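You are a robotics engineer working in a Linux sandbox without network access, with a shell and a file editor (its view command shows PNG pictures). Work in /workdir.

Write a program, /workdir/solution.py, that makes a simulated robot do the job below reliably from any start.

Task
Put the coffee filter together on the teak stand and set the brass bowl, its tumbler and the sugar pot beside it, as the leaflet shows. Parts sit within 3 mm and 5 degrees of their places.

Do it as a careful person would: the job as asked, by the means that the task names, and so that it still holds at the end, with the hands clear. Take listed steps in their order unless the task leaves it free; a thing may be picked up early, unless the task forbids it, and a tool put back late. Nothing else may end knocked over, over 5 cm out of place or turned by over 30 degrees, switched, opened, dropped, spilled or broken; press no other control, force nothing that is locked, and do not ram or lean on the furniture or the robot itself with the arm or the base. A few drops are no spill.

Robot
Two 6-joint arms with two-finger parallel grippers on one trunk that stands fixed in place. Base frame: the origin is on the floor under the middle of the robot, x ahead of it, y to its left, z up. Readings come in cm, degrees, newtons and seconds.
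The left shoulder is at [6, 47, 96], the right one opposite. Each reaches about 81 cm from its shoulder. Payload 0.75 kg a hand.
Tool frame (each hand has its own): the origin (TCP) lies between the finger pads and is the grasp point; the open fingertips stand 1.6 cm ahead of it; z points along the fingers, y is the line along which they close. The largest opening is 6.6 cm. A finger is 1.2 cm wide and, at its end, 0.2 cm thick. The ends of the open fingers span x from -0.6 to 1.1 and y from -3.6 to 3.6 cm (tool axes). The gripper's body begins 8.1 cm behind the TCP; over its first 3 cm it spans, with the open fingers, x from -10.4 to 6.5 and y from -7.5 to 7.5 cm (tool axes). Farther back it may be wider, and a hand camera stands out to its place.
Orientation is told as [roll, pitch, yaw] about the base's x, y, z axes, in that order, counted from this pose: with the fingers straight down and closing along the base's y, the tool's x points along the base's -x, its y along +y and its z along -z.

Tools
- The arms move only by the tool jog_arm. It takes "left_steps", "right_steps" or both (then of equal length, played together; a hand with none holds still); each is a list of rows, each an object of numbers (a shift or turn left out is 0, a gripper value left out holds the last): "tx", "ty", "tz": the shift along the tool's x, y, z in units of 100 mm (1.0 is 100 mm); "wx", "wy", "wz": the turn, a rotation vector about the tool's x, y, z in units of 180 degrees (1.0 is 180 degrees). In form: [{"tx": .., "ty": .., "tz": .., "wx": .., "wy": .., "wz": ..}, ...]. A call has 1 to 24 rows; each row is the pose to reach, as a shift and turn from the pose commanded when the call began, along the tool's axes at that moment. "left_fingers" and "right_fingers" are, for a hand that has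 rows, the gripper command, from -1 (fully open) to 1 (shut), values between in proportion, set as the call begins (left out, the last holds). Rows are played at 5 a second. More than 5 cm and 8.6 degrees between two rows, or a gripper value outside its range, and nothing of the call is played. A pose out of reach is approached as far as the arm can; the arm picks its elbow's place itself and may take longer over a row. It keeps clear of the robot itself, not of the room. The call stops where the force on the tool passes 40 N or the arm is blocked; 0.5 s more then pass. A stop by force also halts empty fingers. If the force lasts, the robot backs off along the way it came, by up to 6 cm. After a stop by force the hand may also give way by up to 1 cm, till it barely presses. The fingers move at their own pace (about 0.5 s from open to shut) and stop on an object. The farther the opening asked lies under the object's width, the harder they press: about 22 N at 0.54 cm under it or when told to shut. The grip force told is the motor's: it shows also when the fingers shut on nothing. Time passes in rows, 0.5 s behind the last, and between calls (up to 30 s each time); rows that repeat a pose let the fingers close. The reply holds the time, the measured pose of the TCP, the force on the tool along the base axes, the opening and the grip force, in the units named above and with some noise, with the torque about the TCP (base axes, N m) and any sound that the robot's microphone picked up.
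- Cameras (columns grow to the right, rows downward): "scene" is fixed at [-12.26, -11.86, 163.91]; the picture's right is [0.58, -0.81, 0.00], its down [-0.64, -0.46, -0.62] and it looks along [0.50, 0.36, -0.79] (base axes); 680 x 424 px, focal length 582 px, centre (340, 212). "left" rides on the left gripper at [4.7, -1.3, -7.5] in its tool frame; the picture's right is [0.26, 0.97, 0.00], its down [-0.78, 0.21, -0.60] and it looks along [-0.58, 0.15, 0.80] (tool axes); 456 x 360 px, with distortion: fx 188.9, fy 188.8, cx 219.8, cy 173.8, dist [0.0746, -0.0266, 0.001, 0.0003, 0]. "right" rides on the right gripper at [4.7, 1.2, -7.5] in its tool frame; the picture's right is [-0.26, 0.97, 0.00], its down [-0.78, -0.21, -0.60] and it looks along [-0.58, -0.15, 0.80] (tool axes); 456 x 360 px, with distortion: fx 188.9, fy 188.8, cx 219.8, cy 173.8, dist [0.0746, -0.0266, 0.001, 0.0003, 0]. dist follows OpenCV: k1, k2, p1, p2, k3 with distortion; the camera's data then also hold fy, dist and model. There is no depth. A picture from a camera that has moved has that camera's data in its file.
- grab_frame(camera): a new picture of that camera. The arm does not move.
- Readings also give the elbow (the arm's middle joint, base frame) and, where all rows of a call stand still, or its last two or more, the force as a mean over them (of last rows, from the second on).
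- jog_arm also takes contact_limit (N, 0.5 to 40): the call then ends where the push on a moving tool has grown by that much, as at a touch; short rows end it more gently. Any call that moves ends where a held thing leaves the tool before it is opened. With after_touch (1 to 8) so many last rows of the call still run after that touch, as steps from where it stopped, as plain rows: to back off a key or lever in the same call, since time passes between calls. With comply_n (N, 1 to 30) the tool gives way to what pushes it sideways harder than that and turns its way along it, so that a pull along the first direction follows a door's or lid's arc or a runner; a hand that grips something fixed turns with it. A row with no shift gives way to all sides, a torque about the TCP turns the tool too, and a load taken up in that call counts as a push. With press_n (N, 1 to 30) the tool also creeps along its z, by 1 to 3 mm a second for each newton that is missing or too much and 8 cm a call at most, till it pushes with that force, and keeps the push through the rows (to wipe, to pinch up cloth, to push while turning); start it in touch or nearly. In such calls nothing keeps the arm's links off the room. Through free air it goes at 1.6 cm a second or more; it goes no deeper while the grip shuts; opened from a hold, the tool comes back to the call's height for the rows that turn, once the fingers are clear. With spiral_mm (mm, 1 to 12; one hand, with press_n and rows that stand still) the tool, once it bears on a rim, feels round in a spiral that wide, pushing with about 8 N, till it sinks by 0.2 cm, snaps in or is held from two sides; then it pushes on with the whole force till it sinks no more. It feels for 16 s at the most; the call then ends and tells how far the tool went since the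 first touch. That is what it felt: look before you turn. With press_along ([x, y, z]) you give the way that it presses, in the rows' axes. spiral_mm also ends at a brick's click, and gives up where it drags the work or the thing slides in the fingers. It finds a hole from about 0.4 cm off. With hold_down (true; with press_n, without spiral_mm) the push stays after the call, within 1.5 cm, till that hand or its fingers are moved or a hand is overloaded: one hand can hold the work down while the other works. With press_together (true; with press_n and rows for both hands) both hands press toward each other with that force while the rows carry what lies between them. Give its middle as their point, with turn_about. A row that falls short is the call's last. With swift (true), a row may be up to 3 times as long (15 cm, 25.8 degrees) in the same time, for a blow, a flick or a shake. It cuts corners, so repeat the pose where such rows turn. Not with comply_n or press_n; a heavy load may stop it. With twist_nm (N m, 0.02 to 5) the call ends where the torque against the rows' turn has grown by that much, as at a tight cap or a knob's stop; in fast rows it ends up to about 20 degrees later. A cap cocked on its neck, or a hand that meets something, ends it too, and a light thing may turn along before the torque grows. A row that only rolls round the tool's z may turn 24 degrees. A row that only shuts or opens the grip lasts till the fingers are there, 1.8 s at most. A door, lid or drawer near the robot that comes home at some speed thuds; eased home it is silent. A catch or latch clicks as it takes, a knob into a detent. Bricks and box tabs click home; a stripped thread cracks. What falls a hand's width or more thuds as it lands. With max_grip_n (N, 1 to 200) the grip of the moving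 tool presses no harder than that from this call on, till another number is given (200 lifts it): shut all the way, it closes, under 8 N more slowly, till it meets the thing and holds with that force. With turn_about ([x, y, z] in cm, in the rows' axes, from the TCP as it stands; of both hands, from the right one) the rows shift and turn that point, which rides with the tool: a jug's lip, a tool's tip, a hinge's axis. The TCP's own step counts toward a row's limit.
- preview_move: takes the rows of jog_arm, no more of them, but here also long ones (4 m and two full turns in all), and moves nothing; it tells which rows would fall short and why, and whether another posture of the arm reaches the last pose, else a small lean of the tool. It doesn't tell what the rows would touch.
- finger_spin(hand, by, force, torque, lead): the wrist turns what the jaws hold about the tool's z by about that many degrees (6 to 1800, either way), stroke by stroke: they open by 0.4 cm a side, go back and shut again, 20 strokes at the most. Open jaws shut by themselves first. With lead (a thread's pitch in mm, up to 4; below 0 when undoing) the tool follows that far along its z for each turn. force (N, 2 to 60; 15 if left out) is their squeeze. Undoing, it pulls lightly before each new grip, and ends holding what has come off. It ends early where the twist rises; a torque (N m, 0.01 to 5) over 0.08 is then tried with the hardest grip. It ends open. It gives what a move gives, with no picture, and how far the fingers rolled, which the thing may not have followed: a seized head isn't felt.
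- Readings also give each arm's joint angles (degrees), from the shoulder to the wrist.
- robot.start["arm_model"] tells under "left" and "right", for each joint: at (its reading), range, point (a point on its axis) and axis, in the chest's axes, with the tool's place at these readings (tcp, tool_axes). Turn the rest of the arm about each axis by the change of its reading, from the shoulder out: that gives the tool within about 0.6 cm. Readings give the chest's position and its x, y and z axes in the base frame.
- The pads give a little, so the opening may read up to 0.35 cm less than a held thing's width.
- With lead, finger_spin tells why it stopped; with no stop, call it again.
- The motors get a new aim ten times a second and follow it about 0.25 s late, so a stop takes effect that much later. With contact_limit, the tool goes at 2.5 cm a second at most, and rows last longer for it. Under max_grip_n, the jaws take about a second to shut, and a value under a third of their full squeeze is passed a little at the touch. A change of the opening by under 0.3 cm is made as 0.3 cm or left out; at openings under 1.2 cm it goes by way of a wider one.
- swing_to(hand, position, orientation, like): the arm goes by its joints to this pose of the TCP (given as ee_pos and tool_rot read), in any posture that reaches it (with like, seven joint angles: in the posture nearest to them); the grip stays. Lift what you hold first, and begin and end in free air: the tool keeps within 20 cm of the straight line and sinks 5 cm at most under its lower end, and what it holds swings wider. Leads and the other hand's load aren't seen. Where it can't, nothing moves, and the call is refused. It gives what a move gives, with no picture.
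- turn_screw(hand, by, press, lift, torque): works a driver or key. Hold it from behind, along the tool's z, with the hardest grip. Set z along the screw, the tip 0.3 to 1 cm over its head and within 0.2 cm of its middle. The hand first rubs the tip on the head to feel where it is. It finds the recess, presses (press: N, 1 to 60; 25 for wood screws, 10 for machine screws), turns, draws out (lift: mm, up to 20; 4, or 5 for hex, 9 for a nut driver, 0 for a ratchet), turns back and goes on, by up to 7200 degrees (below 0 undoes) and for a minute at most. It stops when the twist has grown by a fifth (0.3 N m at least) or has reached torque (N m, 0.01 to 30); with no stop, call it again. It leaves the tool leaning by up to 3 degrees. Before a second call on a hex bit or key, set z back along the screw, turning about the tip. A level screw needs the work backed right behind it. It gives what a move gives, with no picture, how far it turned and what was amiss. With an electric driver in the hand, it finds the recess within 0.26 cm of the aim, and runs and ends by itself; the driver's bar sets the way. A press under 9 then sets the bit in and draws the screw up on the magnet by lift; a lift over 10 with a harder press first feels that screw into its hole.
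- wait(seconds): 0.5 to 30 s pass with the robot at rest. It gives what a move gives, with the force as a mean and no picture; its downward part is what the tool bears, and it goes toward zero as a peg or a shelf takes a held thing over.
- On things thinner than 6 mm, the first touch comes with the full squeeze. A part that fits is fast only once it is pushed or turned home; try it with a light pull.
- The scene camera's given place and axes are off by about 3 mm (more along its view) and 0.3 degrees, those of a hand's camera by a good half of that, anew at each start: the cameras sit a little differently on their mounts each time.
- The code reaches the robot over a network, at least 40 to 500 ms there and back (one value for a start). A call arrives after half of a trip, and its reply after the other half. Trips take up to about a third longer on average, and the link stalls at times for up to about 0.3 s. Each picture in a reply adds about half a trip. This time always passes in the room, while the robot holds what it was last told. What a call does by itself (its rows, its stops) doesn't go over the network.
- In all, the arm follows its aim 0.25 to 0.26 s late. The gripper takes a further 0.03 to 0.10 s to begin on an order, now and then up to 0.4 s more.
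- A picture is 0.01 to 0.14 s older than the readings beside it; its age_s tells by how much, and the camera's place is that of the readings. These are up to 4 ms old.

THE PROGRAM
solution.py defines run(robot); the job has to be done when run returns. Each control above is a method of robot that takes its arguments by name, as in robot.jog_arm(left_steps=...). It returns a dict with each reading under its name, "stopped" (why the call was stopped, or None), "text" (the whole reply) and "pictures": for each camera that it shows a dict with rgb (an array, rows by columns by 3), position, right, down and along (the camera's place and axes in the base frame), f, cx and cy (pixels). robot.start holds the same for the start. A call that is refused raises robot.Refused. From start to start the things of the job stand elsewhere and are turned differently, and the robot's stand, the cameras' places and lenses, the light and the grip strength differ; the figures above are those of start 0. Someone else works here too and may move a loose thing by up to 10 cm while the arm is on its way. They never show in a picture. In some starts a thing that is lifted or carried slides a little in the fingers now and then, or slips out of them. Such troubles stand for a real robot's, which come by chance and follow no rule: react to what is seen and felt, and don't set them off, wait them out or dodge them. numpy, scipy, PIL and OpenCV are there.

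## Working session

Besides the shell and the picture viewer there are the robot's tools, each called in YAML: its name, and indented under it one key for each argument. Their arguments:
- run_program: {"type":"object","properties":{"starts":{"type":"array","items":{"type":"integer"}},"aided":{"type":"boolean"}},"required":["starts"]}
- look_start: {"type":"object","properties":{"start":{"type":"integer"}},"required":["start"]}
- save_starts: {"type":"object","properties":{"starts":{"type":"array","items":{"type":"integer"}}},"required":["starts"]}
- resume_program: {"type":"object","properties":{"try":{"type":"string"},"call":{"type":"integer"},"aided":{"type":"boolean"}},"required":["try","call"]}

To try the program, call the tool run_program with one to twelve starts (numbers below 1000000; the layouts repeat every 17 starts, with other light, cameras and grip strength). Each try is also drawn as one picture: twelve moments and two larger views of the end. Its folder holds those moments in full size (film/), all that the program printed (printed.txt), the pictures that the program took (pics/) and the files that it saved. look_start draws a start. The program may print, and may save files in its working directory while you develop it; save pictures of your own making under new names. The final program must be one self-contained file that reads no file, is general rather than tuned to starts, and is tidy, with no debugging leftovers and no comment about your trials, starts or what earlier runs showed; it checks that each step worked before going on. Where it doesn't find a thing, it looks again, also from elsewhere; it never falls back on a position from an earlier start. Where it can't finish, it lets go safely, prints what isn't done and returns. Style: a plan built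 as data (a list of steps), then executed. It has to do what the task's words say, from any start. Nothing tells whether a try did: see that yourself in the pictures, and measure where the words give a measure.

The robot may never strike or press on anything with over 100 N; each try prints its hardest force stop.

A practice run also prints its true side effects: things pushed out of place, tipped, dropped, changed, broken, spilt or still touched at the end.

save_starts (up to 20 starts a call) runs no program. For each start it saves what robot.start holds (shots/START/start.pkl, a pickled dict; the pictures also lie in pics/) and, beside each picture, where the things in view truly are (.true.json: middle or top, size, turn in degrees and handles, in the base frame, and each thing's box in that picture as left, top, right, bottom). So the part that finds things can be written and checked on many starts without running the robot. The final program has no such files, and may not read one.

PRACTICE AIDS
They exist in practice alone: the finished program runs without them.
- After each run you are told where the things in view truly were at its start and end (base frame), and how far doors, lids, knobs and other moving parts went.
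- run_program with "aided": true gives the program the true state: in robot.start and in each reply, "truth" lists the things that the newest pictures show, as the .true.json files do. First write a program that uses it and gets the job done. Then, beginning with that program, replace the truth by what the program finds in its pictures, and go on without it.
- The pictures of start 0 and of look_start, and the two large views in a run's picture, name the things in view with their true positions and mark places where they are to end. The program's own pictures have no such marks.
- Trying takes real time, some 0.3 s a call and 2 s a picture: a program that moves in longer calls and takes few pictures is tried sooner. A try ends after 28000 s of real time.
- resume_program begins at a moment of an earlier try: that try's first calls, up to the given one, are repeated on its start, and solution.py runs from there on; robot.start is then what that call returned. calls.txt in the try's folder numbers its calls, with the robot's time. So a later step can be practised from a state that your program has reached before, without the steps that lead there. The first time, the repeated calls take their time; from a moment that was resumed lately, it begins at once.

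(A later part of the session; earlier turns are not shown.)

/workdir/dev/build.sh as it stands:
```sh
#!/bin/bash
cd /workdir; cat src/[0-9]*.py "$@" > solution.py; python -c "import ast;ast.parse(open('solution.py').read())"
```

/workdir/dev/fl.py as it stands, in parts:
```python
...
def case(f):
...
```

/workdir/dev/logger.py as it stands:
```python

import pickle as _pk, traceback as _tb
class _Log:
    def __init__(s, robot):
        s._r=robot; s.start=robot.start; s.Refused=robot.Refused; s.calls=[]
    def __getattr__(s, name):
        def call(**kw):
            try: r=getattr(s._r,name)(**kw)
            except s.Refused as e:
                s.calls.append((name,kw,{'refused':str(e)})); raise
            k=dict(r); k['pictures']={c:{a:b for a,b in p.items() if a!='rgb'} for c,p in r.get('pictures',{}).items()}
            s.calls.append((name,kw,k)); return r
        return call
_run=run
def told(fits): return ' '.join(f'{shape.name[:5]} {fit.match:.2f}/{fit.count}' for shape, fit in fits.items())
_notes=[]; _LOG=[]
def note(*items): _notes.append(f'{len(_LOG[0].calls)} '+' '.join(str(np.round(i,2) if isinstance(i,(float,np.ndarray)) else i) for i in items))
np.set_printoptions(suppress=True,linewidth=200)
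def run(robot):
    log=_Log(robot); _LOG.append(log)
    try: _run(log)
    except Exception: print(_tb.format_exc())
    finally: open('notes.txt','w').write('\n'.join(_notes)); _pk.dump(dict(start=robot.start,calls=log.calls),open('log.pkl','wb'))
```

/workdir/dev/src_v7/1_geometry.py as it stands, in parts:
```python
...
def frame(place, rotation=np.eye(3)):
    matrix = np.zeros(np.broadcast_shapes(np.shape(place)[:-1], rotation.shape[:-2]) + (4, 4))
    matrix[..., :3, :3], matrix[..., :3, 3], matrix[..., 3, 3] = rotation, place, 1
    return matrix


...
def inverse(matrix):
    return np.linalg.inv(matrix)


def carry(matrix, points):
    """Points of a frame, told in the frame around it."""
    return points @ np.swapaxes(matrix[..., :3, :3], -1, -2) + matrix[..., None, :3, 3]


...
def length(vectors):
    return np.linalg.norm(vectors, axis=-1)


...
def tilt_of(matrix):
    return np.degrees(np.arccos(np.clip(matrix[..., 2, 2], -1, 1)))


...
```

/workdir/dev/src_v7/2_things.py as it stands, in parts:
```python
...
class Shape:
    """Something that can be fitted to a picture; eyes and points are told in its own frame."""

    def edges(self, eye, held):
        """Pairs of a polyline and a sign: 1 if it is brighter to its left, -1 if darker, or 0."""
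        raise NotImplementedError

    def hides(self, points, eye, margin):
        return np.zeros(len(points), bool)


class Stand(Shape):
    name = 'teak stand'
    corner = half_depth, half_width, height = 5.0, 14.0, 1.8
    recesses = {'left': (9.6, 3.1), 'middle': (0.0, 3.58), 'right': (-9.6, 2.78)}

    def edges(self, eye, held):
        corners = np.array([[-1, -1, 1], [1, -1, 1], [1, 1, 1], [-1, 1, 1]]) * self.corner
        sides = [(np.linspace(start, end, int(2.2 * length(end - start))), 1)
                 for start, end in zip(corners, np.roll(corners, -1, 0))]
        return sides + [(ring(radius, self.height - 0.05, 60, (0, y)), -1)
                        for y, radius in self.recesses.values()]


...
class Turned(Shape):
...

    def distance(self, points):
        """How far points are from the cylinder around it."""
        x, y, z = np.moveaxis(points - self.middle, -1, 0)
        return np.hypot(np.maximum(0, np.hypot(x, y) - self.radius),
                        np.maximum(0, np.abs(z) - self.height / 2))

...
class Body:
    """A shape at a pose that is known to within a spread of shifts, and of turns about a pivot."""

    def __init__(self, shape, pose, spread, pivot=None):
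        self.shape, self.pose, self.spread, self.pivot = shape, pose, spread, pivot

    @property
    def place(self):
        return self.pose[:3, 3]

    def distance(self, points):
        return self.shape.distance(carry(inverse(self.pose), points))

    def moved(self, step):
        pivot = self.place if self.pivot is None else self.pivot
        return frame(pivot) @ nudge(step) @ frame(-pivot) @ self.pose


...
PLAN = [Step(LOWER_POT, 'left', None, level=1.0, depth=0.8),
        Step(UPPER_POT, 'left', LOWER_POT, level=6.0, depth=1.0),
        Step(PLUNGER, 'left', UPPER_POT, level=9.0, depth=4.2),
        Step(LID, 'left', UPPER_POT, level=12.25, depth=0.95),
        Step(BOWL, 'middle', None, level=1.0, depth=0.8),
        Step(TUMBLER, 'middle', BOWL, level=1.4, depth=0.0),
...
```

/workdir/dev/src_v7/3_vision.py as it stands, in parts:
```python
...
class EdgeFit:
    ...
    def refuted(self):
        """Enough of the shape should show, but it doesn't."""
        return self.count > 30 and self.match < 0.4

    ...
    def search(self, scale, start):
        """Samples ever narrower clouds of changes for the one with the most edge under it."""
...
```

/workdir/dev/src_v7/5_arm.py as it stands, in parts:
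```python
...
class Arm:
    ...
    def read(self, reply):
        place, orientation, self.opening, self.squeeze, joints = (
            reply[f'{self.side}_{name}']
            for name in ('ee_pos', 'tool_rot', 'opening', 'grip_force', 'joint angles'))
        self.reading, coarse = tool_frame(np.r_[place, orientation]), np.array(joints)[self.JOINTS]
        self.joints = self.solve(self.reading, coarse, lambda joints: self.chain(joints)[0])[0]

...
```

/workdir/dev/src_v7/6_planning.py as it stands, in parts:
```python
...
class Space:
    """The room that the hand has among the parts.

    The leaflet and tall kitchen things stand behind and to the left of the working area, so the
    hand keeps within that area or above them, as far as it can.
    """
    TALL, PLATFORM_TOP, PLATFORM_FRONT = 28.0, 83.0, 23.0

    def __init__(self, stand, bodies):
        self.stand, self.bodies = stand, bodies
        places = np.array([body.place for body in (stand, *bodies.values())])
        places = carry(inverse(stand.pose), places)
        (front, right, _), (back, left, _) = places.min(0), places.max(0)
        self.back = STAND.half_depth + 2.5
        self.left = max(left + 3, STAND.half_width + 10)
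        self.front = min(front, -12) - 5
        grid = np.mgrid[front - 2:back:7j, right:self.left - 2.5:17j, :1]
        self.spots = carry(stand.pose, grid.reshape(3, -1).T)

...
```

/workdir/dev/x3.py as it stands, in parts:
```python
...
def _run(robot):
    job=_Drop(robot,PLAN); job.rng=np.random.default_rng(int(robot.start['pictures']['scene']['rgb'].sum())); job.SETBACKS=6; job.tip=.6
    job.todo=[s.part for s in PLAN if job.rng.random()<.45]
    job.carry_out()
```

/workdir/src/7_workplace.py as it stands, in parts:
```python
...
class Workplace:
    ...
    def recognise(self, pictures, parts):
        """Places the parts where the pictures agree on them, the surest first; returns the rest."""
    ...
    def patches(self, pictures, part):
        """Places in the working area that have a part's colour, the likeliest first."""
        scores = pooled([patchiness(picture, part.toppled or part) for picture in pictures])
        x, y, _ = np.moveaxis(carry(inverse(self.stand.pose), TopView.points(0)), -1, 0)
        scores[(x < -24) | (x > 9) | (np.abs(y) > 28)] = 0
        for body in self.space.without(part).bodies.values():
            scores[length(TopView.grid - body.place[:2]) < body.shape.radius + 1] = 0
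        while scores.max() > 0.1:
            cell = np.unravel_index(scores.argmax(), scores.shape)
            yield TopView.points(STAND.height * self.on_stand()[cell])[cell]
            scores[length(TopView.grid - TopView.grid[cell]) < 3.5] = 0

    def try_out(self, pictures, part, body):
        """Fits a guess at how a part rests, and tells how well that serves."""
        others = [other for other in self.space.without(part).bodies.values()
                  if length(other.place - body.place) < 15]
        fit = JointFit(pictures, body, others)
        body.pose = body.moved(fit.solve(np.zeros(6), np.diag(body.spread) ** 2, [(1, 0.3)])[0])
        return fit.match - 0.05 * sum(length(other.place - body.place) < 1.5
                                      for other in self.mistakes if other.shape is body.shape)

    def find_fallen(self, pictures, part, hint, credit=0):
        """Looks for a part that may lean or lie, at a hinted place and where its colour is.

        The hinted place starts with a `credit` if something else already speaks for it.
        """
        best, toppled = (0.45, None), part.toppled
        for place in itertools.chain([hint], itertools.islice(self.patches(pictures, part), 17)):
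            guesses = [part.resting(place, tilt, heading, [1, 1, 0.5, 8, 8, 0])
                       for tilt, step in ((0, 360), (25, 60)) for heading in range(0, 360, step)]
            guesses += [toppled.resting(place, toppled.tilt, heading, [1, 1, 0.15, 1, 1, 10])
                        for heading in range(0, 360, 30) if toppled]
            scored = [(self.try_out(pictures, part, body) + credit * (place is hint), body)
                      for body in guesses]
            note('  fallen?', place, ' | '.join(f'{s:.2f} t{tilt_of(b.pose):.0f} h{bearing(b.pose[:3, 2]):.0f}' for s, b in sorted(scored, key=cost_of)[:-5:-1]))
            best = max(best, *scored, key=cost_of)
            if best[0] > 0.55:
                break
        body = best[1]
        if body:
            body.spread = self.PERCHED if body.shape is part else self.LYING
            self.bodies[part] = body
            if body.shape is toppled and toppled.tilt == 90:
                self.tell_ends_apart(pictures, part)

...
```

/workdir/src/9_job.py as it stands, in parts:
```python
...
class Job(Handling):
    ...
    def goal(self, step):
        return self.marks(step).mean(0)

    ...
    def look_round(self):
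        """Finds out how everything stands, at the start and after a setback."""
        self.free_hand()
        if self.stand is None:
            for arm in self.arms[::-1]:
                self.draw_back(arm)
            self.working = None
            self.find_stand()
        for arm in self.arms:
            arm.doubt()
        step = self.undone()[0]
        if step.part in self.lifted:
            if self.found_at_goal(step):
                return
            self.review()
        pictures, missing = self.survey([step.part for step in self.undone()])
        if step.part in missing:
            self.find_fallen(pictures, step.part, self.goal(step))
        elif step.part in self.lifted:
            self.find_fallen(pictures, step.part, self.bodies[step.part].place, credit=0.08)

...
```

View /workdir/pics/crop.png

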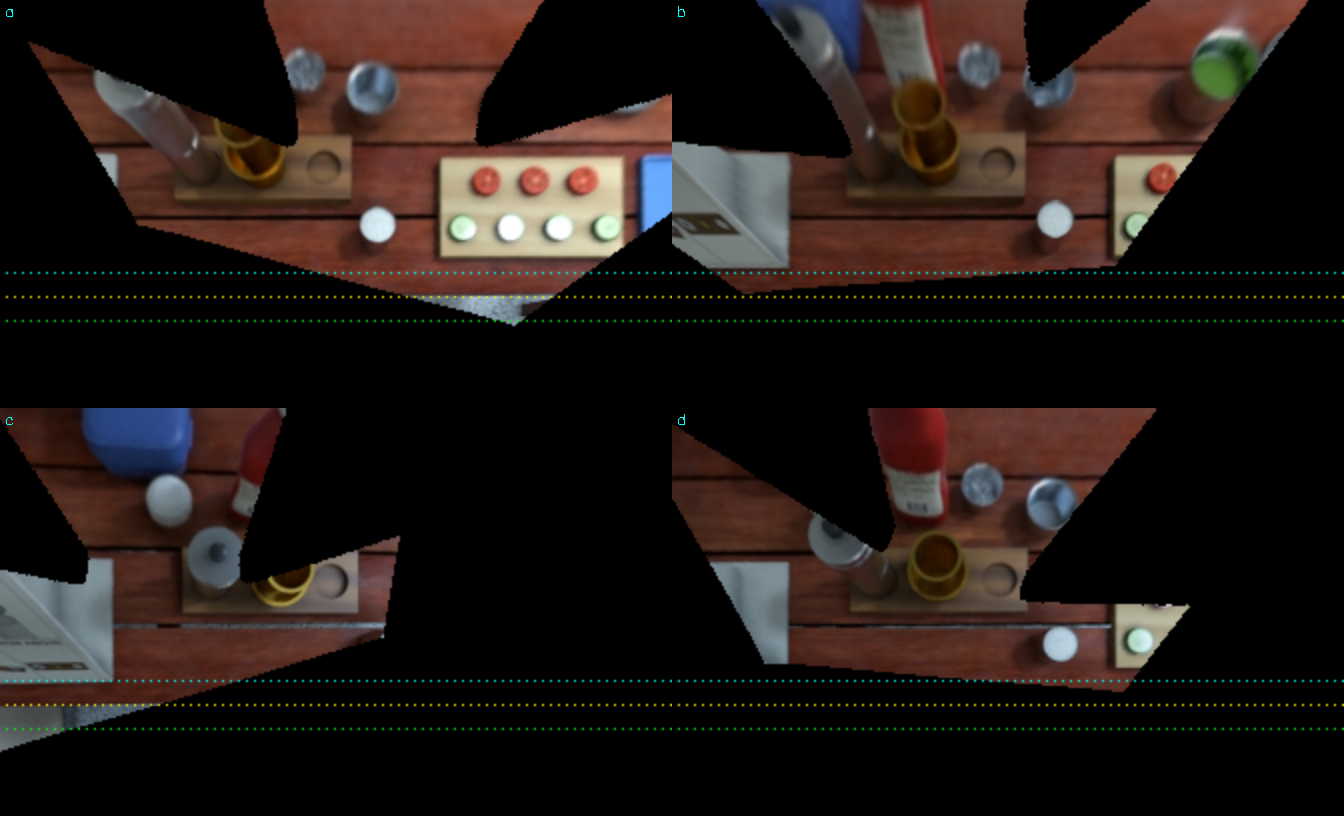

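```bash
cd /workdir; export OMP_NUM_THREADS=1 OPENBLAS_NUM_THREADS=1; python - <<'E'
def sub(p,old,new):
    s=open(p).read(); assert s.count(old)==1,old; open(p,'w').write(s.replace(old,new))
sub('src/6_planning.py','''    TALL, PLATFORM_TOP, PLATFORM_FRONT = 28.0, 83.0, 23.0
''','''    TALL, PLATFORM_TOP, PLATFORM_FRONT = 28.0, 83.0, 23.0
    TABLE_EDGE = -20.0
''')
sub('src/6_planning.py','''        grid = np.mgrid[front - 2:back:7j, right''','''        grid = np.mgrid[max(front - 2, self.TABLE_EDGE + 4):back:7j, right''')
sub('src/6_planning.py','''    hand keeps within that area or above them, as far as it can.
''','''    hand keeps within that area or above them, as far as it can.  The area and the table's near
    edge are told in the stand's frame.
''')
sub('src/7_workplace.py','scores[(x < -24) | (x > 9)','scores[(x < Space.TABLE_EDGE + 1) | (x > 9)')
sub('src/7_workplace.py','''        return fit.match - 0.05 * sum(length(other.place - body.place) < 1.5
                                      for other in self.mistakes if other.shape is body.shape)
''','''        if (inverse(self.stand.pose) @ [*body.middle, 1])[0] < Space.TABLE_EDGE:
            return 0
        return fit.match - 0.1 * sum(length(other.middle - body.middle) < 3
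                                     for other in self.mistakes if other.shape is body.shape)
''')
sub('src/7_workplace.py','''        The hinted place starts with a `credit` if something else already speaks for it.
''','''        That it stands at the hinted place gets a `credit`, if its looks already speak for that.
''')
sub('src/7_workplace.py','''            scored = [(self.try_out(pictures, part, body) + credit * (place is hint), body)
                      for body in guesses]
''','''            scored = [(self.try_out(pictures, part, body)
                       + credit * (place is hint and body.shape is part), body) for body in guesses]
''')
sub('src/9_job.py','credit=0.08','credit=0.2')
sub('src/2_things.py','''    def distance(self, points):
        return self.shape.distance(''','''    @property
    def middle(self):
        return carry(self.pose, self.shape.middle[None])[0]

    def distance(self, points):
        return self.shape.distance(''')
sub('src/2_things.py','''    """Something that can be fitted to a picture; eyes and points are told in its own frame."""
''','''    """Something that can be fitted to a picture; eyes and points are told in its own frame.

    Even in poor light it matches by at least `faintest` where it truly is.
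    """
    faintest = 0.4
''')
sub('src/2_things.py','''    name = 'teak stand'
''','''    name, faintest = 'teak stand', 0.3
''')
sub('src/3_vision.py','self.count > 30 and self.match < 0.4','self.count > 30 and self.match < self.shape.faintest')
E
awk 'length>100 && !/note\(/' src/*.py; cat > dev/ia.py <<'E'
from fl import *
import lib
for f in sorted(glob.glob('/workdir/dev/fallen/*.pkl')):
    job,pics,part,centre,t=case(f); job.tell_ends_apart=lambda *a:None; job.bodies.pop(part,None); L=[]
    lib.note=lambda *a:L.append(a)
    missing=job.recognise(pics,[part]); step=[s for s in PLAN if s.part is part][0]
    if missing: job.find_fallen(pics,part,job.goal(step))
    else: job.find_fallen(pics,part,job.bodies[part].place,0.2)
    b=job.bodies.get(part)
    print(f[20:-4],part.name,'true tilt',t['tilt'],(centre-job.stand.place)[:2],'missing' if missing else 'RECOGNISED',len(L),'->',b and (round(tilt_of(b.pose)),round(length(b.middle-centre),1)),'' if missing else L[0][2][:32],flush=True)
E
cd dev; time python ia.py
```

```text
015_start11_216 sugar pot true tilt 90 [ -9.7 -14.4] missing 2 -> (91, np.float64(0.2)) 
015_start11_241 sugar pot true tilt 90 [ -9.7 -14.4] missing 2 -> (91, np.float64(0.2)) 
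015_start11_266 sugar pot true tilt 90 [ -9.7 -14.4] missing 2 -> (88, np.float64(0.1)) 
015_start11_291 sugar pot true tilt 90 [ -9.7 -14.4] missing 2 -> (92, np.float64(0.1)) 
015_start11_316 sugar pot true tilt 90 [ -9.7 -14.4] missing 2 -> (92, np.float64(0.2)) 
016_start111_106 upper pot true tilt 90 [-10.  20.] missing 2 -> (91, np.float64(0.3)) 
016_start111_137 upper pot true tilt 90 [-10.  20.] missing 2 -> (91, np.float64(0.3)) 
016_start111_168 upper pot true tilt 90 [-10.  20.] missing 2 -> (91, np.float64(0.3)) 
016_start111_199 upper pot true tilt 90 [-10.  20.] missing 2 -> (91, np.float64(0.3)) 
016_start111_230 upper pot true tilt 90 [-10.  20.] missing 2 -> (91, np.float64(0.2)) 
020_start11_112 lower pot true tilt 87 [ 2.  22.5] missing 2 -> (94, np.float64(0.3)) 
020_start11_50 lower pot true tilt 87 [ 2.  22.5] missing 2 -> (93, np.float64(0.3)) 
020_start11_81 lower pot true tilt 87 [ 2.  22.5] missing 2 -> (93, np.float64(0.3)) 
020_start1_117 lower pot true tilt 89 [-1.3 27.3] missing 2 -> (88, np.float64(0.1)) 
020_start1_51 lower pot true tilt 89 [-1.3 27.3] missing 2 -> (88, np.float64(0.2)) 
020_start1_84 lower pot true tilt 89 [-1.3 27.3] missing 2 -> (88, np.float64(0.2)) 
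020_start2_189 brass tumbler true tilt 81 [-10.5 -14.3] missing 2 -> (82, np.float64(0.1)) 
020_start2_49 lower pot true tilt 90 [-2.2 22. ] missing 18 -> (1, np.float64(10.0)) 
020_start4_136 plunger true tilt 117 [-15.4   8.1] missing 7 -> (118, np.float64(0.3)) 
020_start4_168 plunger true tilt 117 [-15.4   8.1] missing 8 -> (117, np.float64(0.3)) 
020_start4_200 plunger true tilt 117 [-15.4   8.1] missing 8 -> (116, np.float64(0.2)) 
020_start6_182 brass tumbler true tilt 35 [ 1.  -0.5] missing 1 -> (34, np.float64(0.1)) 
020_start6_49 lower pot true tilt 90 [-7.5 22.5] missing 3 -> (90, np.float64(0.1)) 
020_start8_80 upper pot true tilt 91 [-17.7  13.8] missing 2 -> (90, np.float64(1.5)) 
020_start9_111 lower pot true tilt 90 [-8.2 18.5] missing 2 -> (90, np.float64(0.3)) 
020_start9_81 lower pot true tilt 90 [-8.2 18.5] missing 2 -> (90, np.float64(0.3)) 
real	5m22.757s
user	5m19.359s
sys	0m1.584s
```

```bash
cd /workdir; sed 's/job.tip=.6/job.tip=.15/; s/job.SETBACKS=6; //' dev/x3.py > dev/x5.py; dev/build.sh dev/logger.py dev/x5.py; tail -3 solution.py
```

```text
    job=_Drop(robot,PLAN); job.rng=np.random.default_rng(int(robot.start['pictures']['scene']['rgb'].sum())); job.tip=.15
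    job.todo=[s.part for s in PLAN if job.rng.random()<.45]
    job.carry_out()
```

run_program:
  starts: [231,229,226,232]
  aided: true

```text
start 231: the program ran to its end; ended at 1401 s after 490 calls; force stops 1, the hardest at 40 N; side effects: cf plunger on the floor; picture: runs/035_start231/film.png
truly, at the start (base frame, cm): empty lower pot middle [50.9, 37.4, 79.0], turned -115.0 degrees; upper coffee pot middle [36.7, 35.3, 79.6], turned 149.0 degrees; coffee plunger middle [36.3, 25.8, 78.0], turned -97.0 degrees; filter lid middle [36.6, 17.7, 77.3], turned 92.0 degrees; brass bowl middle [50.0, -2.7, 78.0], turned -90.0 degrees; brass tumbler middle [36.3, 9.7, 79.7], turned -89.0 degrees; sugar pot middle [35.2, -1.0, 78.1], turned 73.0 degrees; cucumber round middle [40.8, -14.3, 77.5], turned 52.0 degrees; cucumber round middle [40.8, -21.8, 77.5], turned 115.0 degrees; tomato round middle [48.2, -18.0, 77.6], turned 134.0 degrees; tomato ketchup bottle flip lid middle [62.5, 20.0, 96.0], turned to -0.0 degrees (shut 0.0, open 150.0); pale wooden board middle [44.5, -25.5, 76.6], turned -90.0 degrees; tomato round middle [48.2, -25.5, 77.6], turned 6.0 degrees; teak coffee stand middle [50.5, 17.3, 76.9], turned -90.0 degrees; small steel dip bowl middle [61.2, 0.0, 77.8], turned 90.0 degrees; cucumber round middle [40.8, -29.2, 77.5], turned -11.0 degrees
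truly, at the end (base frame, cm): empty lower pot middle [50.5, 26.9, 80.0], turned 165.0 degrees; upper coffee pot middle [50.6, 26.9, 85.6], turned 134.0 degrees; coffee plunger middle [67.2, 25.0, 2.0], turned -121.0 degrees; filter lid middle [36.6, 17.7, 77.3], turned 92.0 degrees; brass bowl middle [50.0, -2.7, 78.0], turned -90.0 degrees; brass tumbler middle [36.3, 9.7, 79.7], turned -89.0 degrees; sugar pot middle [35.2, -1.0, 78.1], turned 73.0 degrees; cucumber round middle [40.8, -36.8, 77.5], turned 139.0 degrees; cucumber round middle [40.8, -29.2, 77.5], turned -11.0 degrees; leaflet middle [44.4, 63.5, 89.3], turned -90.0 degrees; tomato round middle [48.2, -33.0, 77.6], turned -83.0 degrees; cucumber round middle [40.8, -21.8, 77.5], turned 115.0 degrees; pale wooden board middle [44.5, -25.5, 76.6], turned -90.0 degrees; tomato round middle [48.2, -25.5, 77.6], turned 6.0 degrees
truly, parts that move: tomato ketchup bottle flip lid turns from 0 (shut) to 150 (open) degrees: -0 at the start, -0 to -0 on the way, -0 at the end; dial turns from 0 (shut) to 355 (open) degrees: 0 at the start, 0 to 0 on the way, 0 at the end; lunch box lid turns from 0 (shut) to 105 (open) degrees: -0 at the start, -0 to -0 on the way, -0 at the end
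Setback: the lower pot is not where it was
DROP 53 lower pot [-3.1 17.1  5.9] -> [-2.7 17.6  3. ] 0
Setback: the lower pot has slipped out
Setback: the lower pot has slipped out
DROP 164 upper pot [-13.6  17.9  13.3] -> [-12.6  16.8   3.6] 0
Setback: the upper pot has slipped out
DROP 233 plunger [-7.4  9.2 18.1] -> [ 16.8   7.8 -74. ] 0
Setback: the plunger has slipped out
Setback: the plunger is not where it was
Setback: the left arm does not reach
Setback: the left arm was stopped: stopped in row 21 (left hand): the force on the tool passed its limit at 40 N (the readings are from after the stop); the commanded pose is now the measured one
Setback: the fingers did not close on the plunger
Setback: no grasp serves for the plunger
Setback: no grasp serves for the plunger
Setback: the plunger is not where it was
Not done: plunger, lid, brass bowl, brass tumbler, sugar pot

start 229: the program ran to its end; ended at 1077 s after 626 calls; force stops 0; side effects: none; picture: runs/035_start229/film.png
truly, at the start (base frame, cm): empty lower pot middle [47.1, 31.8, 79.0], turned -94.0 degrees; upper coffee pot middle [34.0, 30.8, 79.6], turned -90.0 degrees; coffee plunger middle [30.5, 22.8, 78.0], turned -33.0 degrees; filter lid middle [33.4, 11.4, 77.3], turned -71.0 degrees; brass bowl middle [45.0, -7.7, 78.0], turned -90.0 degrees; brass tumbler middle [33.8, 0.8, 79.7], turned -84.0 degrees; sugar pot middle [34.7, -7.8, 78.1], turned -156.0 degrees; cucumber round middle [35.8, -19.3, 77.5], turned 52.0 degrees; tomato ketchup bottle flip lid middle [57.5, 15.0, 96.0], turned to -0.0 degrees (shut 0.0, open 150.0); tomato round middle [43.2, -23.0, 77.6], turned 134.0 degrees; cucumber round middle [35.8, -26.8, 77.5], turned 115.0 degrees;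 small steel dip bowl middle [56.2, -5.0, 77.8], turned 90.0 degrees; teak coffee stand middle [45.5, 12.3, 76.9], turned -90.0 degrees; dial middle [56.0, 28.0, 80.8], turned to 0.0 degrees (shut 0.0, open 355.0); leaflet middle [39.4, 58.5, 89.3], turned -90.0 degrees; tomato ketchup bottle middle [57.5, 15.0, 85.8], turned 82.0 degrees
truly, at the end (base frame, cm): empty lower pot middle [45.3, 21.9, 80.0], turned -136.0 degrees; upper coffee pot middle [45.2, 21.8, 85.6], turned -99.0 degrees; filter lid middle [45.3, 21.9, 89.6], turned -64.0 degrees; brass bowl middle [45.2, 12.3, 79.0], turned 7.0 degrees; brass tumbler middle [45.2, 12.3, 81.1], turned -123.0 degrees; sugar pot middle [45.0, 2.8, 79.1], turned 160.0 degrees; cucumber round middle [35.8, -41.8, 77.5], turned 139.0 degrees; leaflet middle [39.4, 58.5, 89.3], turned -90.0 degrees; cucumber round middle [35.8, -34.2, 77.5], turned -11.0 degrees; cucumber round middle [35.8, -26.8, 77.5], turned 115.0 degrees; tomato round middle [43.2, -38.0, 77.6], turned -83.0 degrees; pale wooden board middle [39.5, -30.5, 76.6], turned -90.0 degrees; tomato round middle [43.2, -30.5, 77.6], turned 6.0 degrees; cucumber round middle [35.8, -19.3, 77.5], turned 52.0 degrees; tomato round middle [43.2, -23.0, 77.6], turned 134.0 degrees
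truly, parts that move: tomato ketchup bottle flip lid turns from 0 (shut) to 150 (open) degrees: -0 at the start, -0 to -0 on the way, -0 at the end; dial turns from 0 (shut) to 355 (open) degrees: 0 at the start, 0 to 0 on the way, 0 at the end; lunch box lid turns from 0 (shut) to 105 (open) degrees: -0 at the start, -0 to -0 on the way, -0 at the end
Setback: the left arm was stopped: stopped in row 5 (left hand): the held thing left the tool; the commanded pose is now the measured one
DROP 136 plunger [-15.2   9.8  10.1] -> [-15.1   9.8   2. ] 0
Setback: the plunger has slipped out
DROP 295 brass tumbler [-12.  -12.1   8.4] -> [-10.3 -12.5   3.7] 0
Setback: the brass tumbler has slipped out
DROP 381 sugar pot [ -5.7 -15.1   3.9] -> [ -9.5 -15.4   2.6] 89
Setback: the sugar pot has slipped out
Setback: the sugar pot had to be stood up
Setback: the sugar pot does not go into its seat
All parts are in their places.

start 226: the program ran to its end; ended at 1155 s after 442 calls; force stops 1, the hardest at 40 N; side effects: none; picture: runs/035_start226/film.png
truly, at the start (base frame, cm): empty lower pot middle [48.9, 36.2, 79.0], turned -89.0 degrees; upper coffee pot middle [38.3, 35.9, 79.6], turned 3.0 degrees; coffee plunger middle [36.5, 26.5, 78.0], turned 169.0 degrees; filter lid middle [36.4, 18.7, 77.3], turned -93.0 degrees; brass bowl middle [50.0, -2.7, 78.0], turned -90.0 degrees; brass tumbler middle [36.7, 7.1, 79.7], turned -77.0 degrees; sugar pot middle [37.4, -2.6, 78.1], turned -17.0 degrees; cucumber round middle [40.8, -14.3, 77.5], turned 52.0 degrees; cucumber round middle [40.8, -21.8, 77.5], turned 115.0 degrees; tomato round middle [48.2, -18.0, 77.6], turned 134.0 degrees; tomato ketchup bottle flip lid middle [62.5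, 20.0, 96.0], turned to -0.0 degrees (shut 0.0, open 150.0); dial middle [61.0, 33.0, 80.8], turned to 0.0 degrees (shut 0.0, open 355.0); pale wooden board middle [44.5, -25.5, 76.6], turned -90.0 degrees; tomato round middle [48.2, -25.5, 77.6], turned 6.0 degrees; cucumber round middle [40.8, -29.2, 77.5], turned -11.0 degrees; kitchen timer middle [61.0, 33.0, 77.7], turned 90.0 degrees
truly, at the end (base frame, cm): empty lower pot middle [50.6, 26.9, 80.0], turned -122.0 degrees; upper coffee pot middle [50.6, 26.9, 85.6], turned -41.0 degrees; coffee plunger middle [50.7, 26.9, 87.0], turned 137.0 degrees; filter lid middle [13.2, 12.4, 5.9], turned -126.0 degrees; brass bowl middle [50.0, -2.7, 78.0], turned -90.0 degrees; brass tumbler middle [36.7, 7.1, 79.7], turned -77.0 degrees; sugar pot middle [37.4, -2.6, 78.1], turned -17.0 degrees; cucumber round middle [40.8, -36.8, 77.5], turned 139.0 degrees; cucumber round middle [40.8, -29.2, 77.5], turned -11.0 degrees; tomato round middle [48.2, -33.0, 77.6], turned -83.0 degrees; cucumber round middle [40.8, -21.8, 77.5], turned 115.0 degrees; pale wooden board middle [44.5, -25.5, 76.6], turned -90.0 degrees; leaflet middle [49.8, 64.2, 89.3], turned -75.0 degrees; tomato round middle [48.2, -25.5, 77.6], turned 6.0 degrees
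truly, parts that move: tomato ketchup bottle flip lid turns from 0 (shut) to 150 (open) degrees: -0 at the start, -0 to -0 on the way, -0 at the end; dial turns from 0 (shut) to 355 (open) degrees: 0 at the start, 0 to 0 on the way, 0 at the end; lunch box lid turns from 0 (shut) to 105 (open) degrees: -0 at the start, -0 to -0 on the way, -0 at the end; sandwich press switch turns from -7 (shut) to 7 (open) degrees: -7 at the start, -7 to -7 on the way, -7 at the end
DROP 142 lid [-3.2  7.3 17.7] -> [-37.2  -5.6 -70.1] 0
Setback: the lid has slipped out
Setback: the left arm is held up
Setback: the lid is not where it was
Setback: no grasp serves for the lid
Setback: no grasp serves for the lid
Setback: no grasp serves for the lid
Setback: the lid is not where it was
Setback: the left arm was stopped: stopped in row 8 (left hand): the force on the tool passed its limit at 40 N (the readings are from after the stop); the commanded pose is now the measured one
Not done: lid, brass bowl, brass tumbler, sugar pot

start 232: the program ran to its end; ended at 1136 s after 527 calls; force stops 0; side effects: none; picture: runs/035_start232/film.png
truly, at the start (base frame, cm): empty lower pot middle [54.1, 21.4, 79.0], turned -89.0 degrees; upper coffee pot middle [44.0, 20.8, 79.6], turned -90.0 degrees; coffee plunger middle [42.0, 10.6, 78.0], turned -98.0 degrees; filter lid middle [44.2, 2.6, 77.3], turned -94.0 degrees; brass bowl middle [55.0, -17.7, 78.0], turned -90.0 degrees; brass tumbler middle [44.3, -5.9, 79.7], turned -85.0 degrees; sugar pot middle [45.0, -16.3, 78.1], turned -171.0 degrees; cucumber round middle [45.8, -29.3, 77.5], turned 52.0 degrees; teak coffee stand middle [55.5, 2.3, 76.9], turned -90.0 degrees; cucumber round middle [45.8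, -36.8, 77.5], turned 115.0 degrees; tomato round middle [53.2, -33.0, 77.6], turned 134.0 degrees; tomato ketchup bottle flip lid middle [67.5, 5.0, 96.0], turned to -0.0 degrees (shut 0.0, open 150.0); small steel dip bowl middle [66.2, -15.0, 77.8], turned 90.0 degrees; pale wooden board middle [49.5, -40.5, 76.6], turned -90.0 degrees; tomato ketchup bottle middle [67.5, 5.0, 85.8], turned 82.0 degrees; cucumber round middle [45.8, -44.2, 77.5], turned -11.0 degrees
truly, at the end (base frame, cm): empty lower pot middle [55.4, 11.9, 80.0], turned -133.0 degrees; upper coffee pot middle [55.4, 11.9, 85.6], turned -125.0 degrees; filter lid middle [55.5, 11.9, 89.6], turned -7.0 degrees; brass bowl middle [55.5, 2.3, 79.0], turned -62.0 degrees; brass tumbler middle [55.4, 2.3, 81.1], turned -79.0 degrees; sugar pot middle [55.5, -7.3, 79.1], turned -161.0 degrees; leaflet middle [49.4, 48.5, 89.3], turned -90.0 degrees; cucumber round middle [45.8, -44.2, 77.5], turned -11.0 degrees; cucumber round middle [45.8, -36.8, 77.5], turned 115.0 degrees; cucumber round middle [45.8, -51.8, 77.5], turned 139.0 degrees; cucumber round middle [45.8, -29.3, 77.5], turned 52.0 degrees; pale wooden board middle [49.5, -40.5, 76.6], turned -90.0 degrees; tomato round middle [53.2, -40.5, 77.6], turned 6.0 degrees; tomato round middle [53.2, -48.0, 77.6], turned -83.0 degrees; tomato round middle [53.2, -33.0, 77.6], turned 134.0 degrees
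truly, parts that move: tomato ketchup bottle flip lid turns from 0 (shut) to 150 (open) degrees: -0 at the start, -0 to -0 on the way, -0 at the end; dial turns from 0 (shut) to 355 (open) degrees: 0 at the start, 0 to 0 on the way, 0 at the end; lunch box lid turns from 0 (shut) to 105 (open) degrees: -0 at the start, -0 to -0 on the way, -0 at the end
DROP 38 lower pot [-0.8 13.1  6.1] -> [-0.1 10.2  5.6] 5
Setback: the lower pot is not properly in the hand
DROP 164 plunger [-13.5   8.3  14.3] -> [-13.6   8.5   2. ] 0
Setback: the plunger has slipped out
DROP 246 lid [-6.3  4.3 17.8] -> [-6.8  4.3  2.5] 23
Setback: the lid has slipped out
DROP 341 brass bowl [-0.4 -4.3  6.4] -> [-0.4 -4.2  3.8] 0
Setback: the brass bowl has slipped out
Setback: the brass tumbler does not sit right
All parts are in their places.
```

```bash
cd /workdir; cat > dev/nt.py <<'E'
import re,sys
L=open(f'/workdir/runs/{sys.argv[1]}/notes.txt').read().split('\n'); a=int(sys.argv[2])
for l in L:
    if not l or int(l.split()[0])<a or re.search('inspect|slide\?| off ',l): continue
    g=re.match(r'(\d+) +fallen\? (\[.*?\]) (\S+ \S+ \S+)',l)
    if g:
        if float(g[3].split()[0])>0.45: print(g[1],'  fallen',g[2],g[3])
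    else: print(l[:110])
E
python -W ignore dev/nt.py 035_start231 233; echo; python -W ignore dev/nt.py 035_start226 142
```

```text
234 SETBACK the plunger has slipped out
274 survey 10 ['upper pot', 'plunger']
274   fallen [59.    0.33 76.  ] 0.46 t24 h-39
274   fallen [34.33 -4.67 76.  ] 0.46 t118 h-71
274   fallen [53.67 29.33 77.8 ] 0.52 t31 h-56
274   fallen [56.67 27.33 76.  ] 0.50 t117 h-37
274 grasp upper pot 0.56 left 4.6 [ 50.58  26.65  86.67  -0.   -15.   -29.89]
276 sight upper pot 0.7018762 [50.42 26.78 81.99] 0.0 0.08
278 sight upper pot 0.6289795 [50.42 26.79 81.98] 0.0 0.01
278 grasp plunger 43.47 left 3.4 [  53.86   27.49   81.43  -25.08   -7.95 -181.02]
281 sight plunger 0.22978057 [53.1  29.14 78.02] 30.75 0.0
281 SETBACK the plunger is not where it was
282 SETBACK the left arm does not reach
320 survey 10 ['plunger']
320   fallen [54.   29.33 77.8 ] 0.46 t117 h-45
320 grasp plunger 68.2 left 3.4 [ 54.47  26.53  79.58 -30.75 -29.96 136.5 ]
323 SETBACK the left arm was stopped: stopped in row 21 (left hand): the force on the tool passed its limit at
362 survey 10 ['plunger']
362   fallen [37.67 -3.   76.  ] 0.49 t11 h13
362   fallen [54.   29.33 77.8 ] 0.48 t117 h-72
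362   fallen [38.    0.67 76.  ] 0.56 t12 h-11
362 grasp plunger 0.34 left 3.4 [35.75 -0.9  83.64  0.33 -2.54 -9.51]
364 sight plunger 0.49777082 [34.85 -0.87 80.46] 10.28 0.68
366 sight plunger 0.53501594 [34.9  -0.85 80.16] 7.55 0.3
371 SETBACK the fingers did not close on the plunger
410 survey 10 ['plunger']
410   fallen [59.    0.33 76.  ] 0.46 t21 h-51
410   fallen [37.67 -3.   76.  ] 0.48 t10 h14
410   fallen [53.67 29.33 77.8 ] 0.48 t117 h-75
410 SETBACK no grasp serves for the plunger
446 survey 10 ['plunger']
446   fallen [59.    0.33 76.  ] 0.46 t20 h-49
446   fallen [55.67 28.   76.  ] 0.52 t117 h-74
446   fallen [52.67 30.   77.8 ] 0.48 t117 h-60
446 SETBACK no grasp serves for the plunger
482 survey 10 ['plunger']
482   fallen [50.28 26.74 85.  ] 0.52 t118 h9
482   fallen [53.67 29.   77.8 ] 0.48 t117 h-74
482   fallen [56.67 27.   76.  ] 0.49 t117 h-24
482 grasp plunger 24.07 left 3.4 [  53.72   27.66   86.5    34.56    1.73 -148.52]
485 sight plunger 0.21618642 [51.4  26.77 87.08] 118.12 0.0
485 SETBACK the plunger is not where it was

143 SETBACK the lid has slipped out
181 survey 10 ['lid']
181   fallen [50.36 27.67 88.25] 0.54 t3 h20
181   fallen [59.33  1.   76.  ] 0.48 t14 h134
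181   fallen [59.33 34.67 76.  ] 0.77 t26 h-165
181 grasp lid 49.6 left 2.2 [ 59.43  33.62  83.06  30.43 -28.72 -85.19]
184 sight lid 0.4581972 [60.76 34.05 79.81] 22.17 0.5
187 sight lid 0.43523142 [60.82 33.82 79.93] 12.31 0.27
191 SETBACK the left arm is held up
231 survey 10 ['lid']
231   fallen [50.38 27.78 88.25] 0.52 t3 h17
231   fallen [59.33  1.   76.  ] 0.47 t15 h143
231   fallen [59.33 35.   76.  ] 0.78 t25 h-168
231 grasp lid 49.71 left 2.2 [ 59.48  33.88  82.91  31.21 -38.7  -79.03]
234 sight lid 0.51549506 [60.86 33.91 79.84] 15.47 0.25
237 sight lid 0.40270773 [60.79 34.02 79.93] 13.64 0.16
237 SETBACK the lid is not where it was
278 survey 10 ['lid']
278   fallen [50.46 27.84 88.25] 0.54 t3 h14
278   fallen [59.33  1.   76.  ] 0.47 t14 h148
278   fallen [59.33 35.   76.  ] 0.72 t146 h19
278 SETBACK no grasp serves for the lid
316 survey 10 ['lid']
316   fallen [50.4  27.87 88.25] 0.54 t3 h14
316   fallen [59.33  1.33 76.  ] 0.48 t14 h140
316   fallen [59.33 35.   76.  ] 0.69 t146 h26
316 SETBACK no grasp serves for the lid
354 survey 10 ['lid']
354   fallen [50.35 27.89 88.25] 0.52 t3 h11
354   fallen [59.33  1.33 76.  ] 0.47 t145 h-8
354   fallen [59.33 35.   76.  ] 0.75 t146 h22
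354 SETBACK no grasp serves for the lid
392 survey 10 ['lid']
392   fallen [50.3  27.91 88.25] 0.56 t3 h2
392 grasp lid 0.43 left 2.2 [ 50.63  27.82  91.05   2.06 -12.38  39.51]
394 sight lid 0.0 [50.45 27.82 87.72] 3.3 0.0
394 SETBACK the lid is not where it was
434 survey 10 ['lid']
434   fallen [50.32 27.89 88.25] 0.46 t3 h1
434   fallen [59.33  1.33 76.  ] 0.48 t14 h152
434   fallen [59. 35. 76.] 0.75 t146 h26
434 grasp lid 96.49 left 0.5 [ 60.33  34.62  79.98 -49.19  46.96 101.05]
437 SETBACK the left arm was stopped: stopped in row 8 (left hand): the force on the tool passed its limit at 
```

```bash
cd /workdir; sed -n 62,185p src/6_planning.py
```

```text
    def judge(self, arm, poses, opening, touching=None, load=None):
        """For each pose: room to the joint limits, gap to things, and overhang out of the area.

        The fingers may touch what stands at the place `touching`.  A `load` needs less room below
        than beside it, so that it is carried low.
        """
        joints, room = arm.joints_for(poses)
        tools, pivots = tool_frame(poses), arm.chain(joints)[1]
        balls = np.vstack([(FINGER + [0, opening / 2, 0, 0]) * [1, side, 1, 1] for side in (-1, 1)]
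                          + [HAND])
        forearm = np.moveaxis(np.linspace(pivots[..., 4, :], pivots[..., 2, :], 7)[1:], 0, -2)
        hull = carry(load.pose, load.shape.hull) if load else np.zeros((0, 3))
        centres = np.concatenate([carry(tools, balls[:, :3]), forearm,
                                  carry(tools, hull) + (2 - HEADROOM) * UP], -2)
        radii = np.r_[balls[:, 3], np.full(6, 3.0), np.zeros(len(hull))]
        local = carry(inverse(self.stand.pose), centres)
        x, y, z = np.moveaxis(local, -1, 0)
        gaps = [z, length(np.maximum(0, np.abs(local) - STAND.corner)),
                (centres[..., ::2] - [self.PLATFORM_FRONT, self.PLATFORM_TOP]).max(-1)]
        for body in self.bodies.values():
            gaps.append(body.distance(centres))
            if touching is not None and length((body.place - touching)[:2]) < 1.5:
                gaps[-1][..., :2 * len(FINGER)] = 9
        gaps = np.min(gaps, 0)
        if touching is not None:
            gaps[..., :2 * len(FINGER)] += 0.5
        beyond = np.maximum(x - self.back, np.minimum(y - self.left, x - self.front))
        overhang = np.minimum(beyond, self.TALL - z) + radii
        return room, (gaps - radii).min(-1), np.maximum(0, overhang.max(-1))

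    def costs(self, arm, poses, place, rise, opening, squareness):
        """How awkward it is to work at a place in each pose and up to `rise` above it."""
        column = raised(poses, np.linspace([0], [rise], 3))
        room, gap, overhang = self.judge(arm, column, opening, place)
        room, gap, overhang = room.min(0), gap.min(0), overhang.max(0)
        askew = poses[:, 5] - bearing(self.stand.pose[:3, 0])
        slant = 180 - tilt_of(tool_frame(poses))
        return (IMPOSSIBLE * ((room < 3) | (gap < -0.25)) + 0.1 * np.maximum(0, 12 - room)
                + 25 * (gap < 0.1) + 2 * np.maximum(0, 1.5 - gap) ** 2
                + 2 * overhang * (1 + overhang)
                + squareness * (askew / 45) ** 2 + (slant / 35) ** 2)

    def best_pose(self, arm, hold, place, rise, opening, squareness):
        """The lowest cost of holding something upright at a place, and the pose for that."""
        poses = holding_poses(hold, place, bearing(place - arm.shoulder) + np.arange(-120, 121, 10))
        costs = self.costs(arm, poses, place, rise, opening, squareness)
        return costs.min(), poses[costs.argmin()]

    def best_grasp(self, arms, part, sequel):
        """The cheapest grasp, where `sequel` tells the cost of going on with an arm and a load."""
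        body, grasps = self.bodies[part], []
        spins = frame(np.zeros(3), turn(np.outer(np.arange(0, 360, 10), UP)))
        for arm, (rank, grip) in itertools.product(arms, enumerate(body.shape.grips)):
            outward = bearing(body.place - arm.shoulder)
            for lean, side in itertools.product(body.shape.leans(grip), grip.sides):
                holds = planned_hold(body.shape, grip, lean, side) @ spins
                poses = wound(tool_pose(body.pose @ inverse(holds)), outward)
                costs = rank + self.costs(arm, poses, body.place, HOVER, grip.gape, 0.1)
                load, cost = Load(body.shape, grip, holds[costs.argmin()]), costs.min()
                if cost < IMPOSSIBLE:
                    cost += sequel(arm, load)[0]
                grasps.append(Grasp(cost, arm, part, load, poses[costs.argmin(), 5]))
        return min(grasps, key=cost_of)

    def free_spots(self, shape, near):
        """Costs and places, among those where the parts first stood, with room for a shape."""
        beyond = np.abs(carry(inverse(self.stand.pose), self.spots)) - STAND.corner
        gaps = [length(np.maximum(0, beyond)), self.spots[:, 0] - self.PLATFORM_FRONT]
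        gaps += [body.distance(self.spots + 2.5 * UP) for body in self.bodies.values()]
        gaps = np.min(gaps, 0) - shape.radius
        costs = 0.08 * length(self.spots - near) + np.maximum(0, 2.5 - gaps) ** 2
        roomy = gaps >= min(0.5, gaps.max())
        return sorted(zip(costs[roomy], self.spots[roomy]), key=cost_of)[:6]

    def best_spot(self, near, arm, load):
        """The lowest cost of standing a load on a free spot near a place, and the pose for that.

        It may be left leaning, but better so little that it falls upright by itself.
        """
        shape, lean = load.shape, 180 - tilt_of(load.pose)
        axis = unit(np.cross(UP, load.pose[2, :3]))
        steep = np.degrees(np.arctan(shape.profile[0, 0] / shape.height))
        best = (np.inf, None)
        for tilt in np.arange(max(0, lean - 65), lean + 5, 7.5):
            level = load.pose @ inverse(shape.tipped(tilt, axis))
            risk = min((tilt / steep) ** 4, 20)
            for extra, spot in self.free_spots(shape, near):
                if risk + extra < best[0]:
                    cost, pose = self.best_pose(arm, level, spot, HEADROOM, load.grip.slack, 0)
                    best = min(best, (cost + risk + extra, pose), key=cost_of)
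        return best

    def route(self, arm, goal, opening):
        """Waypoints to a pose, as low and as direct as the things on the way allow.

        To reach high, the hand may have to come nearer to the shoulder, or to give up its slant.
        """
        ends = np.array([arm.pose(), goal])
        _, gaps, overhangs = self.judge(arm, ends, opening, load=arm.held)
        floor, options = ends[:, 2].max(), []
        for height in np.arange(floor, max(floor, 111) + 0.1, 1.5):
            for inward, slant in ((0, 1), (4, 1), (9, 1), (4, 0), (16, 0)):
                tops = ends * [1, 1, 0, slant, slant, 1]
                tops[:, :2] -= inward * unit(ends[:, :2] - arm.shoulder[:2])
                tops[:, 2] = height
                poses = spaced([ends[0], *tops, goal], 2)
                room, gap, overhang = self.judge(arm, poses, opening, load=arm.held)
                needed = (gaps + 0.4 * length(poses[:, None, :2] - ends[:, :2])).min(1).clip(max=2)
                fault = (IMPOSSIBLE * (room.min() < 2) + 5 * max(0, (needed - gap).max() - 0.2)
                         + 3 * max(0, overhang.max() - overhangs.max() - 0.2)
                         + 10 * (arm.loaded and not slant))
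                if fault == 0:
                    return [*tops, goal]
                options.append((fault + 0.01 * (height + inward), [*tops, goal]))
        return min(options, key=cost_of)[1]
```

```bash
cd /workdir; ls; ls src dev; wc -l src/*; cat dev/final.sh; cat dev/build.sh
```

```text
dev
pics
runs
shots
solution.py
src
start0
dev:
a5.py
a6.py
ac.py
ac2.py
around.py
base.py
bench.py
build.sh
c1.py
calib.py
cases
collect.py
crop.py
dumpf.py
e1.py
e2.py
e3.py
e4.py
e5.py
ed.py
ev.py
f1.py
f2.py
fallen
final.sh
final_v7.py
fing.pkl
fl.py
g1.py
g2.py
g3.py
g4.py
g5.py
g6.py
g7.py
h1.py
held
hs.py
ht.py
hu.py
hv.py
hw.py
hx.py
hy.py
hz.py
ia.py
k1.py
k2.py
lag.py
lf.py
lib.py
lint.py
logger.py
m7.py
m8.py
mask0.pkl
mont.py
mounts.pkl
multi.py
nt.py
off.py
p1.py
p2.py
p3.py
poses4.pkl
q1.py
q2.py
q3.py
q4.py
q5.py
q6.py
rp.py
se.py
sets.pkl
slides.py
sm.py
so.py
src_v1
src_v2
src_v3
src_v4
src_v5
src_v6
src_v7
st.py
t1.py
t2.py
t3.py
t4.py
t5.py
t6.py
t7.py
t8.py
tr.py
vis0.py
x1.py
x2.py
x3.py
x4.py
x5.py
z1.py

src:
1_geometry.py
2_things.py
3_vision.py
4_search.py
5_arm.py
6_planning.py
7_workplace.py
8_handling.py
9_job.py
  120 src/1_geometry.py
  275 src/2_things.py
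  188 src/3_vision.py
  126 src/4_search.py
  240 src/5_arm.py
  179 src/6_planning.py
  278 src/7_workplace.py
  143 src/8_handling.py
  188 src/9_job.py
 1737 total
#!/bin/bash
cd /workdir; cat src/[0-9]*.py | grep -v "note(" > solution.py; python -c "import ast;ast.parse(open('solution.py').read())"
#!/bin/bash
cd /workdir; cat src/[0-9]*.py "$@" > solution.py; python -c "import ast;ast.parse(open('solution.py').read())"
```

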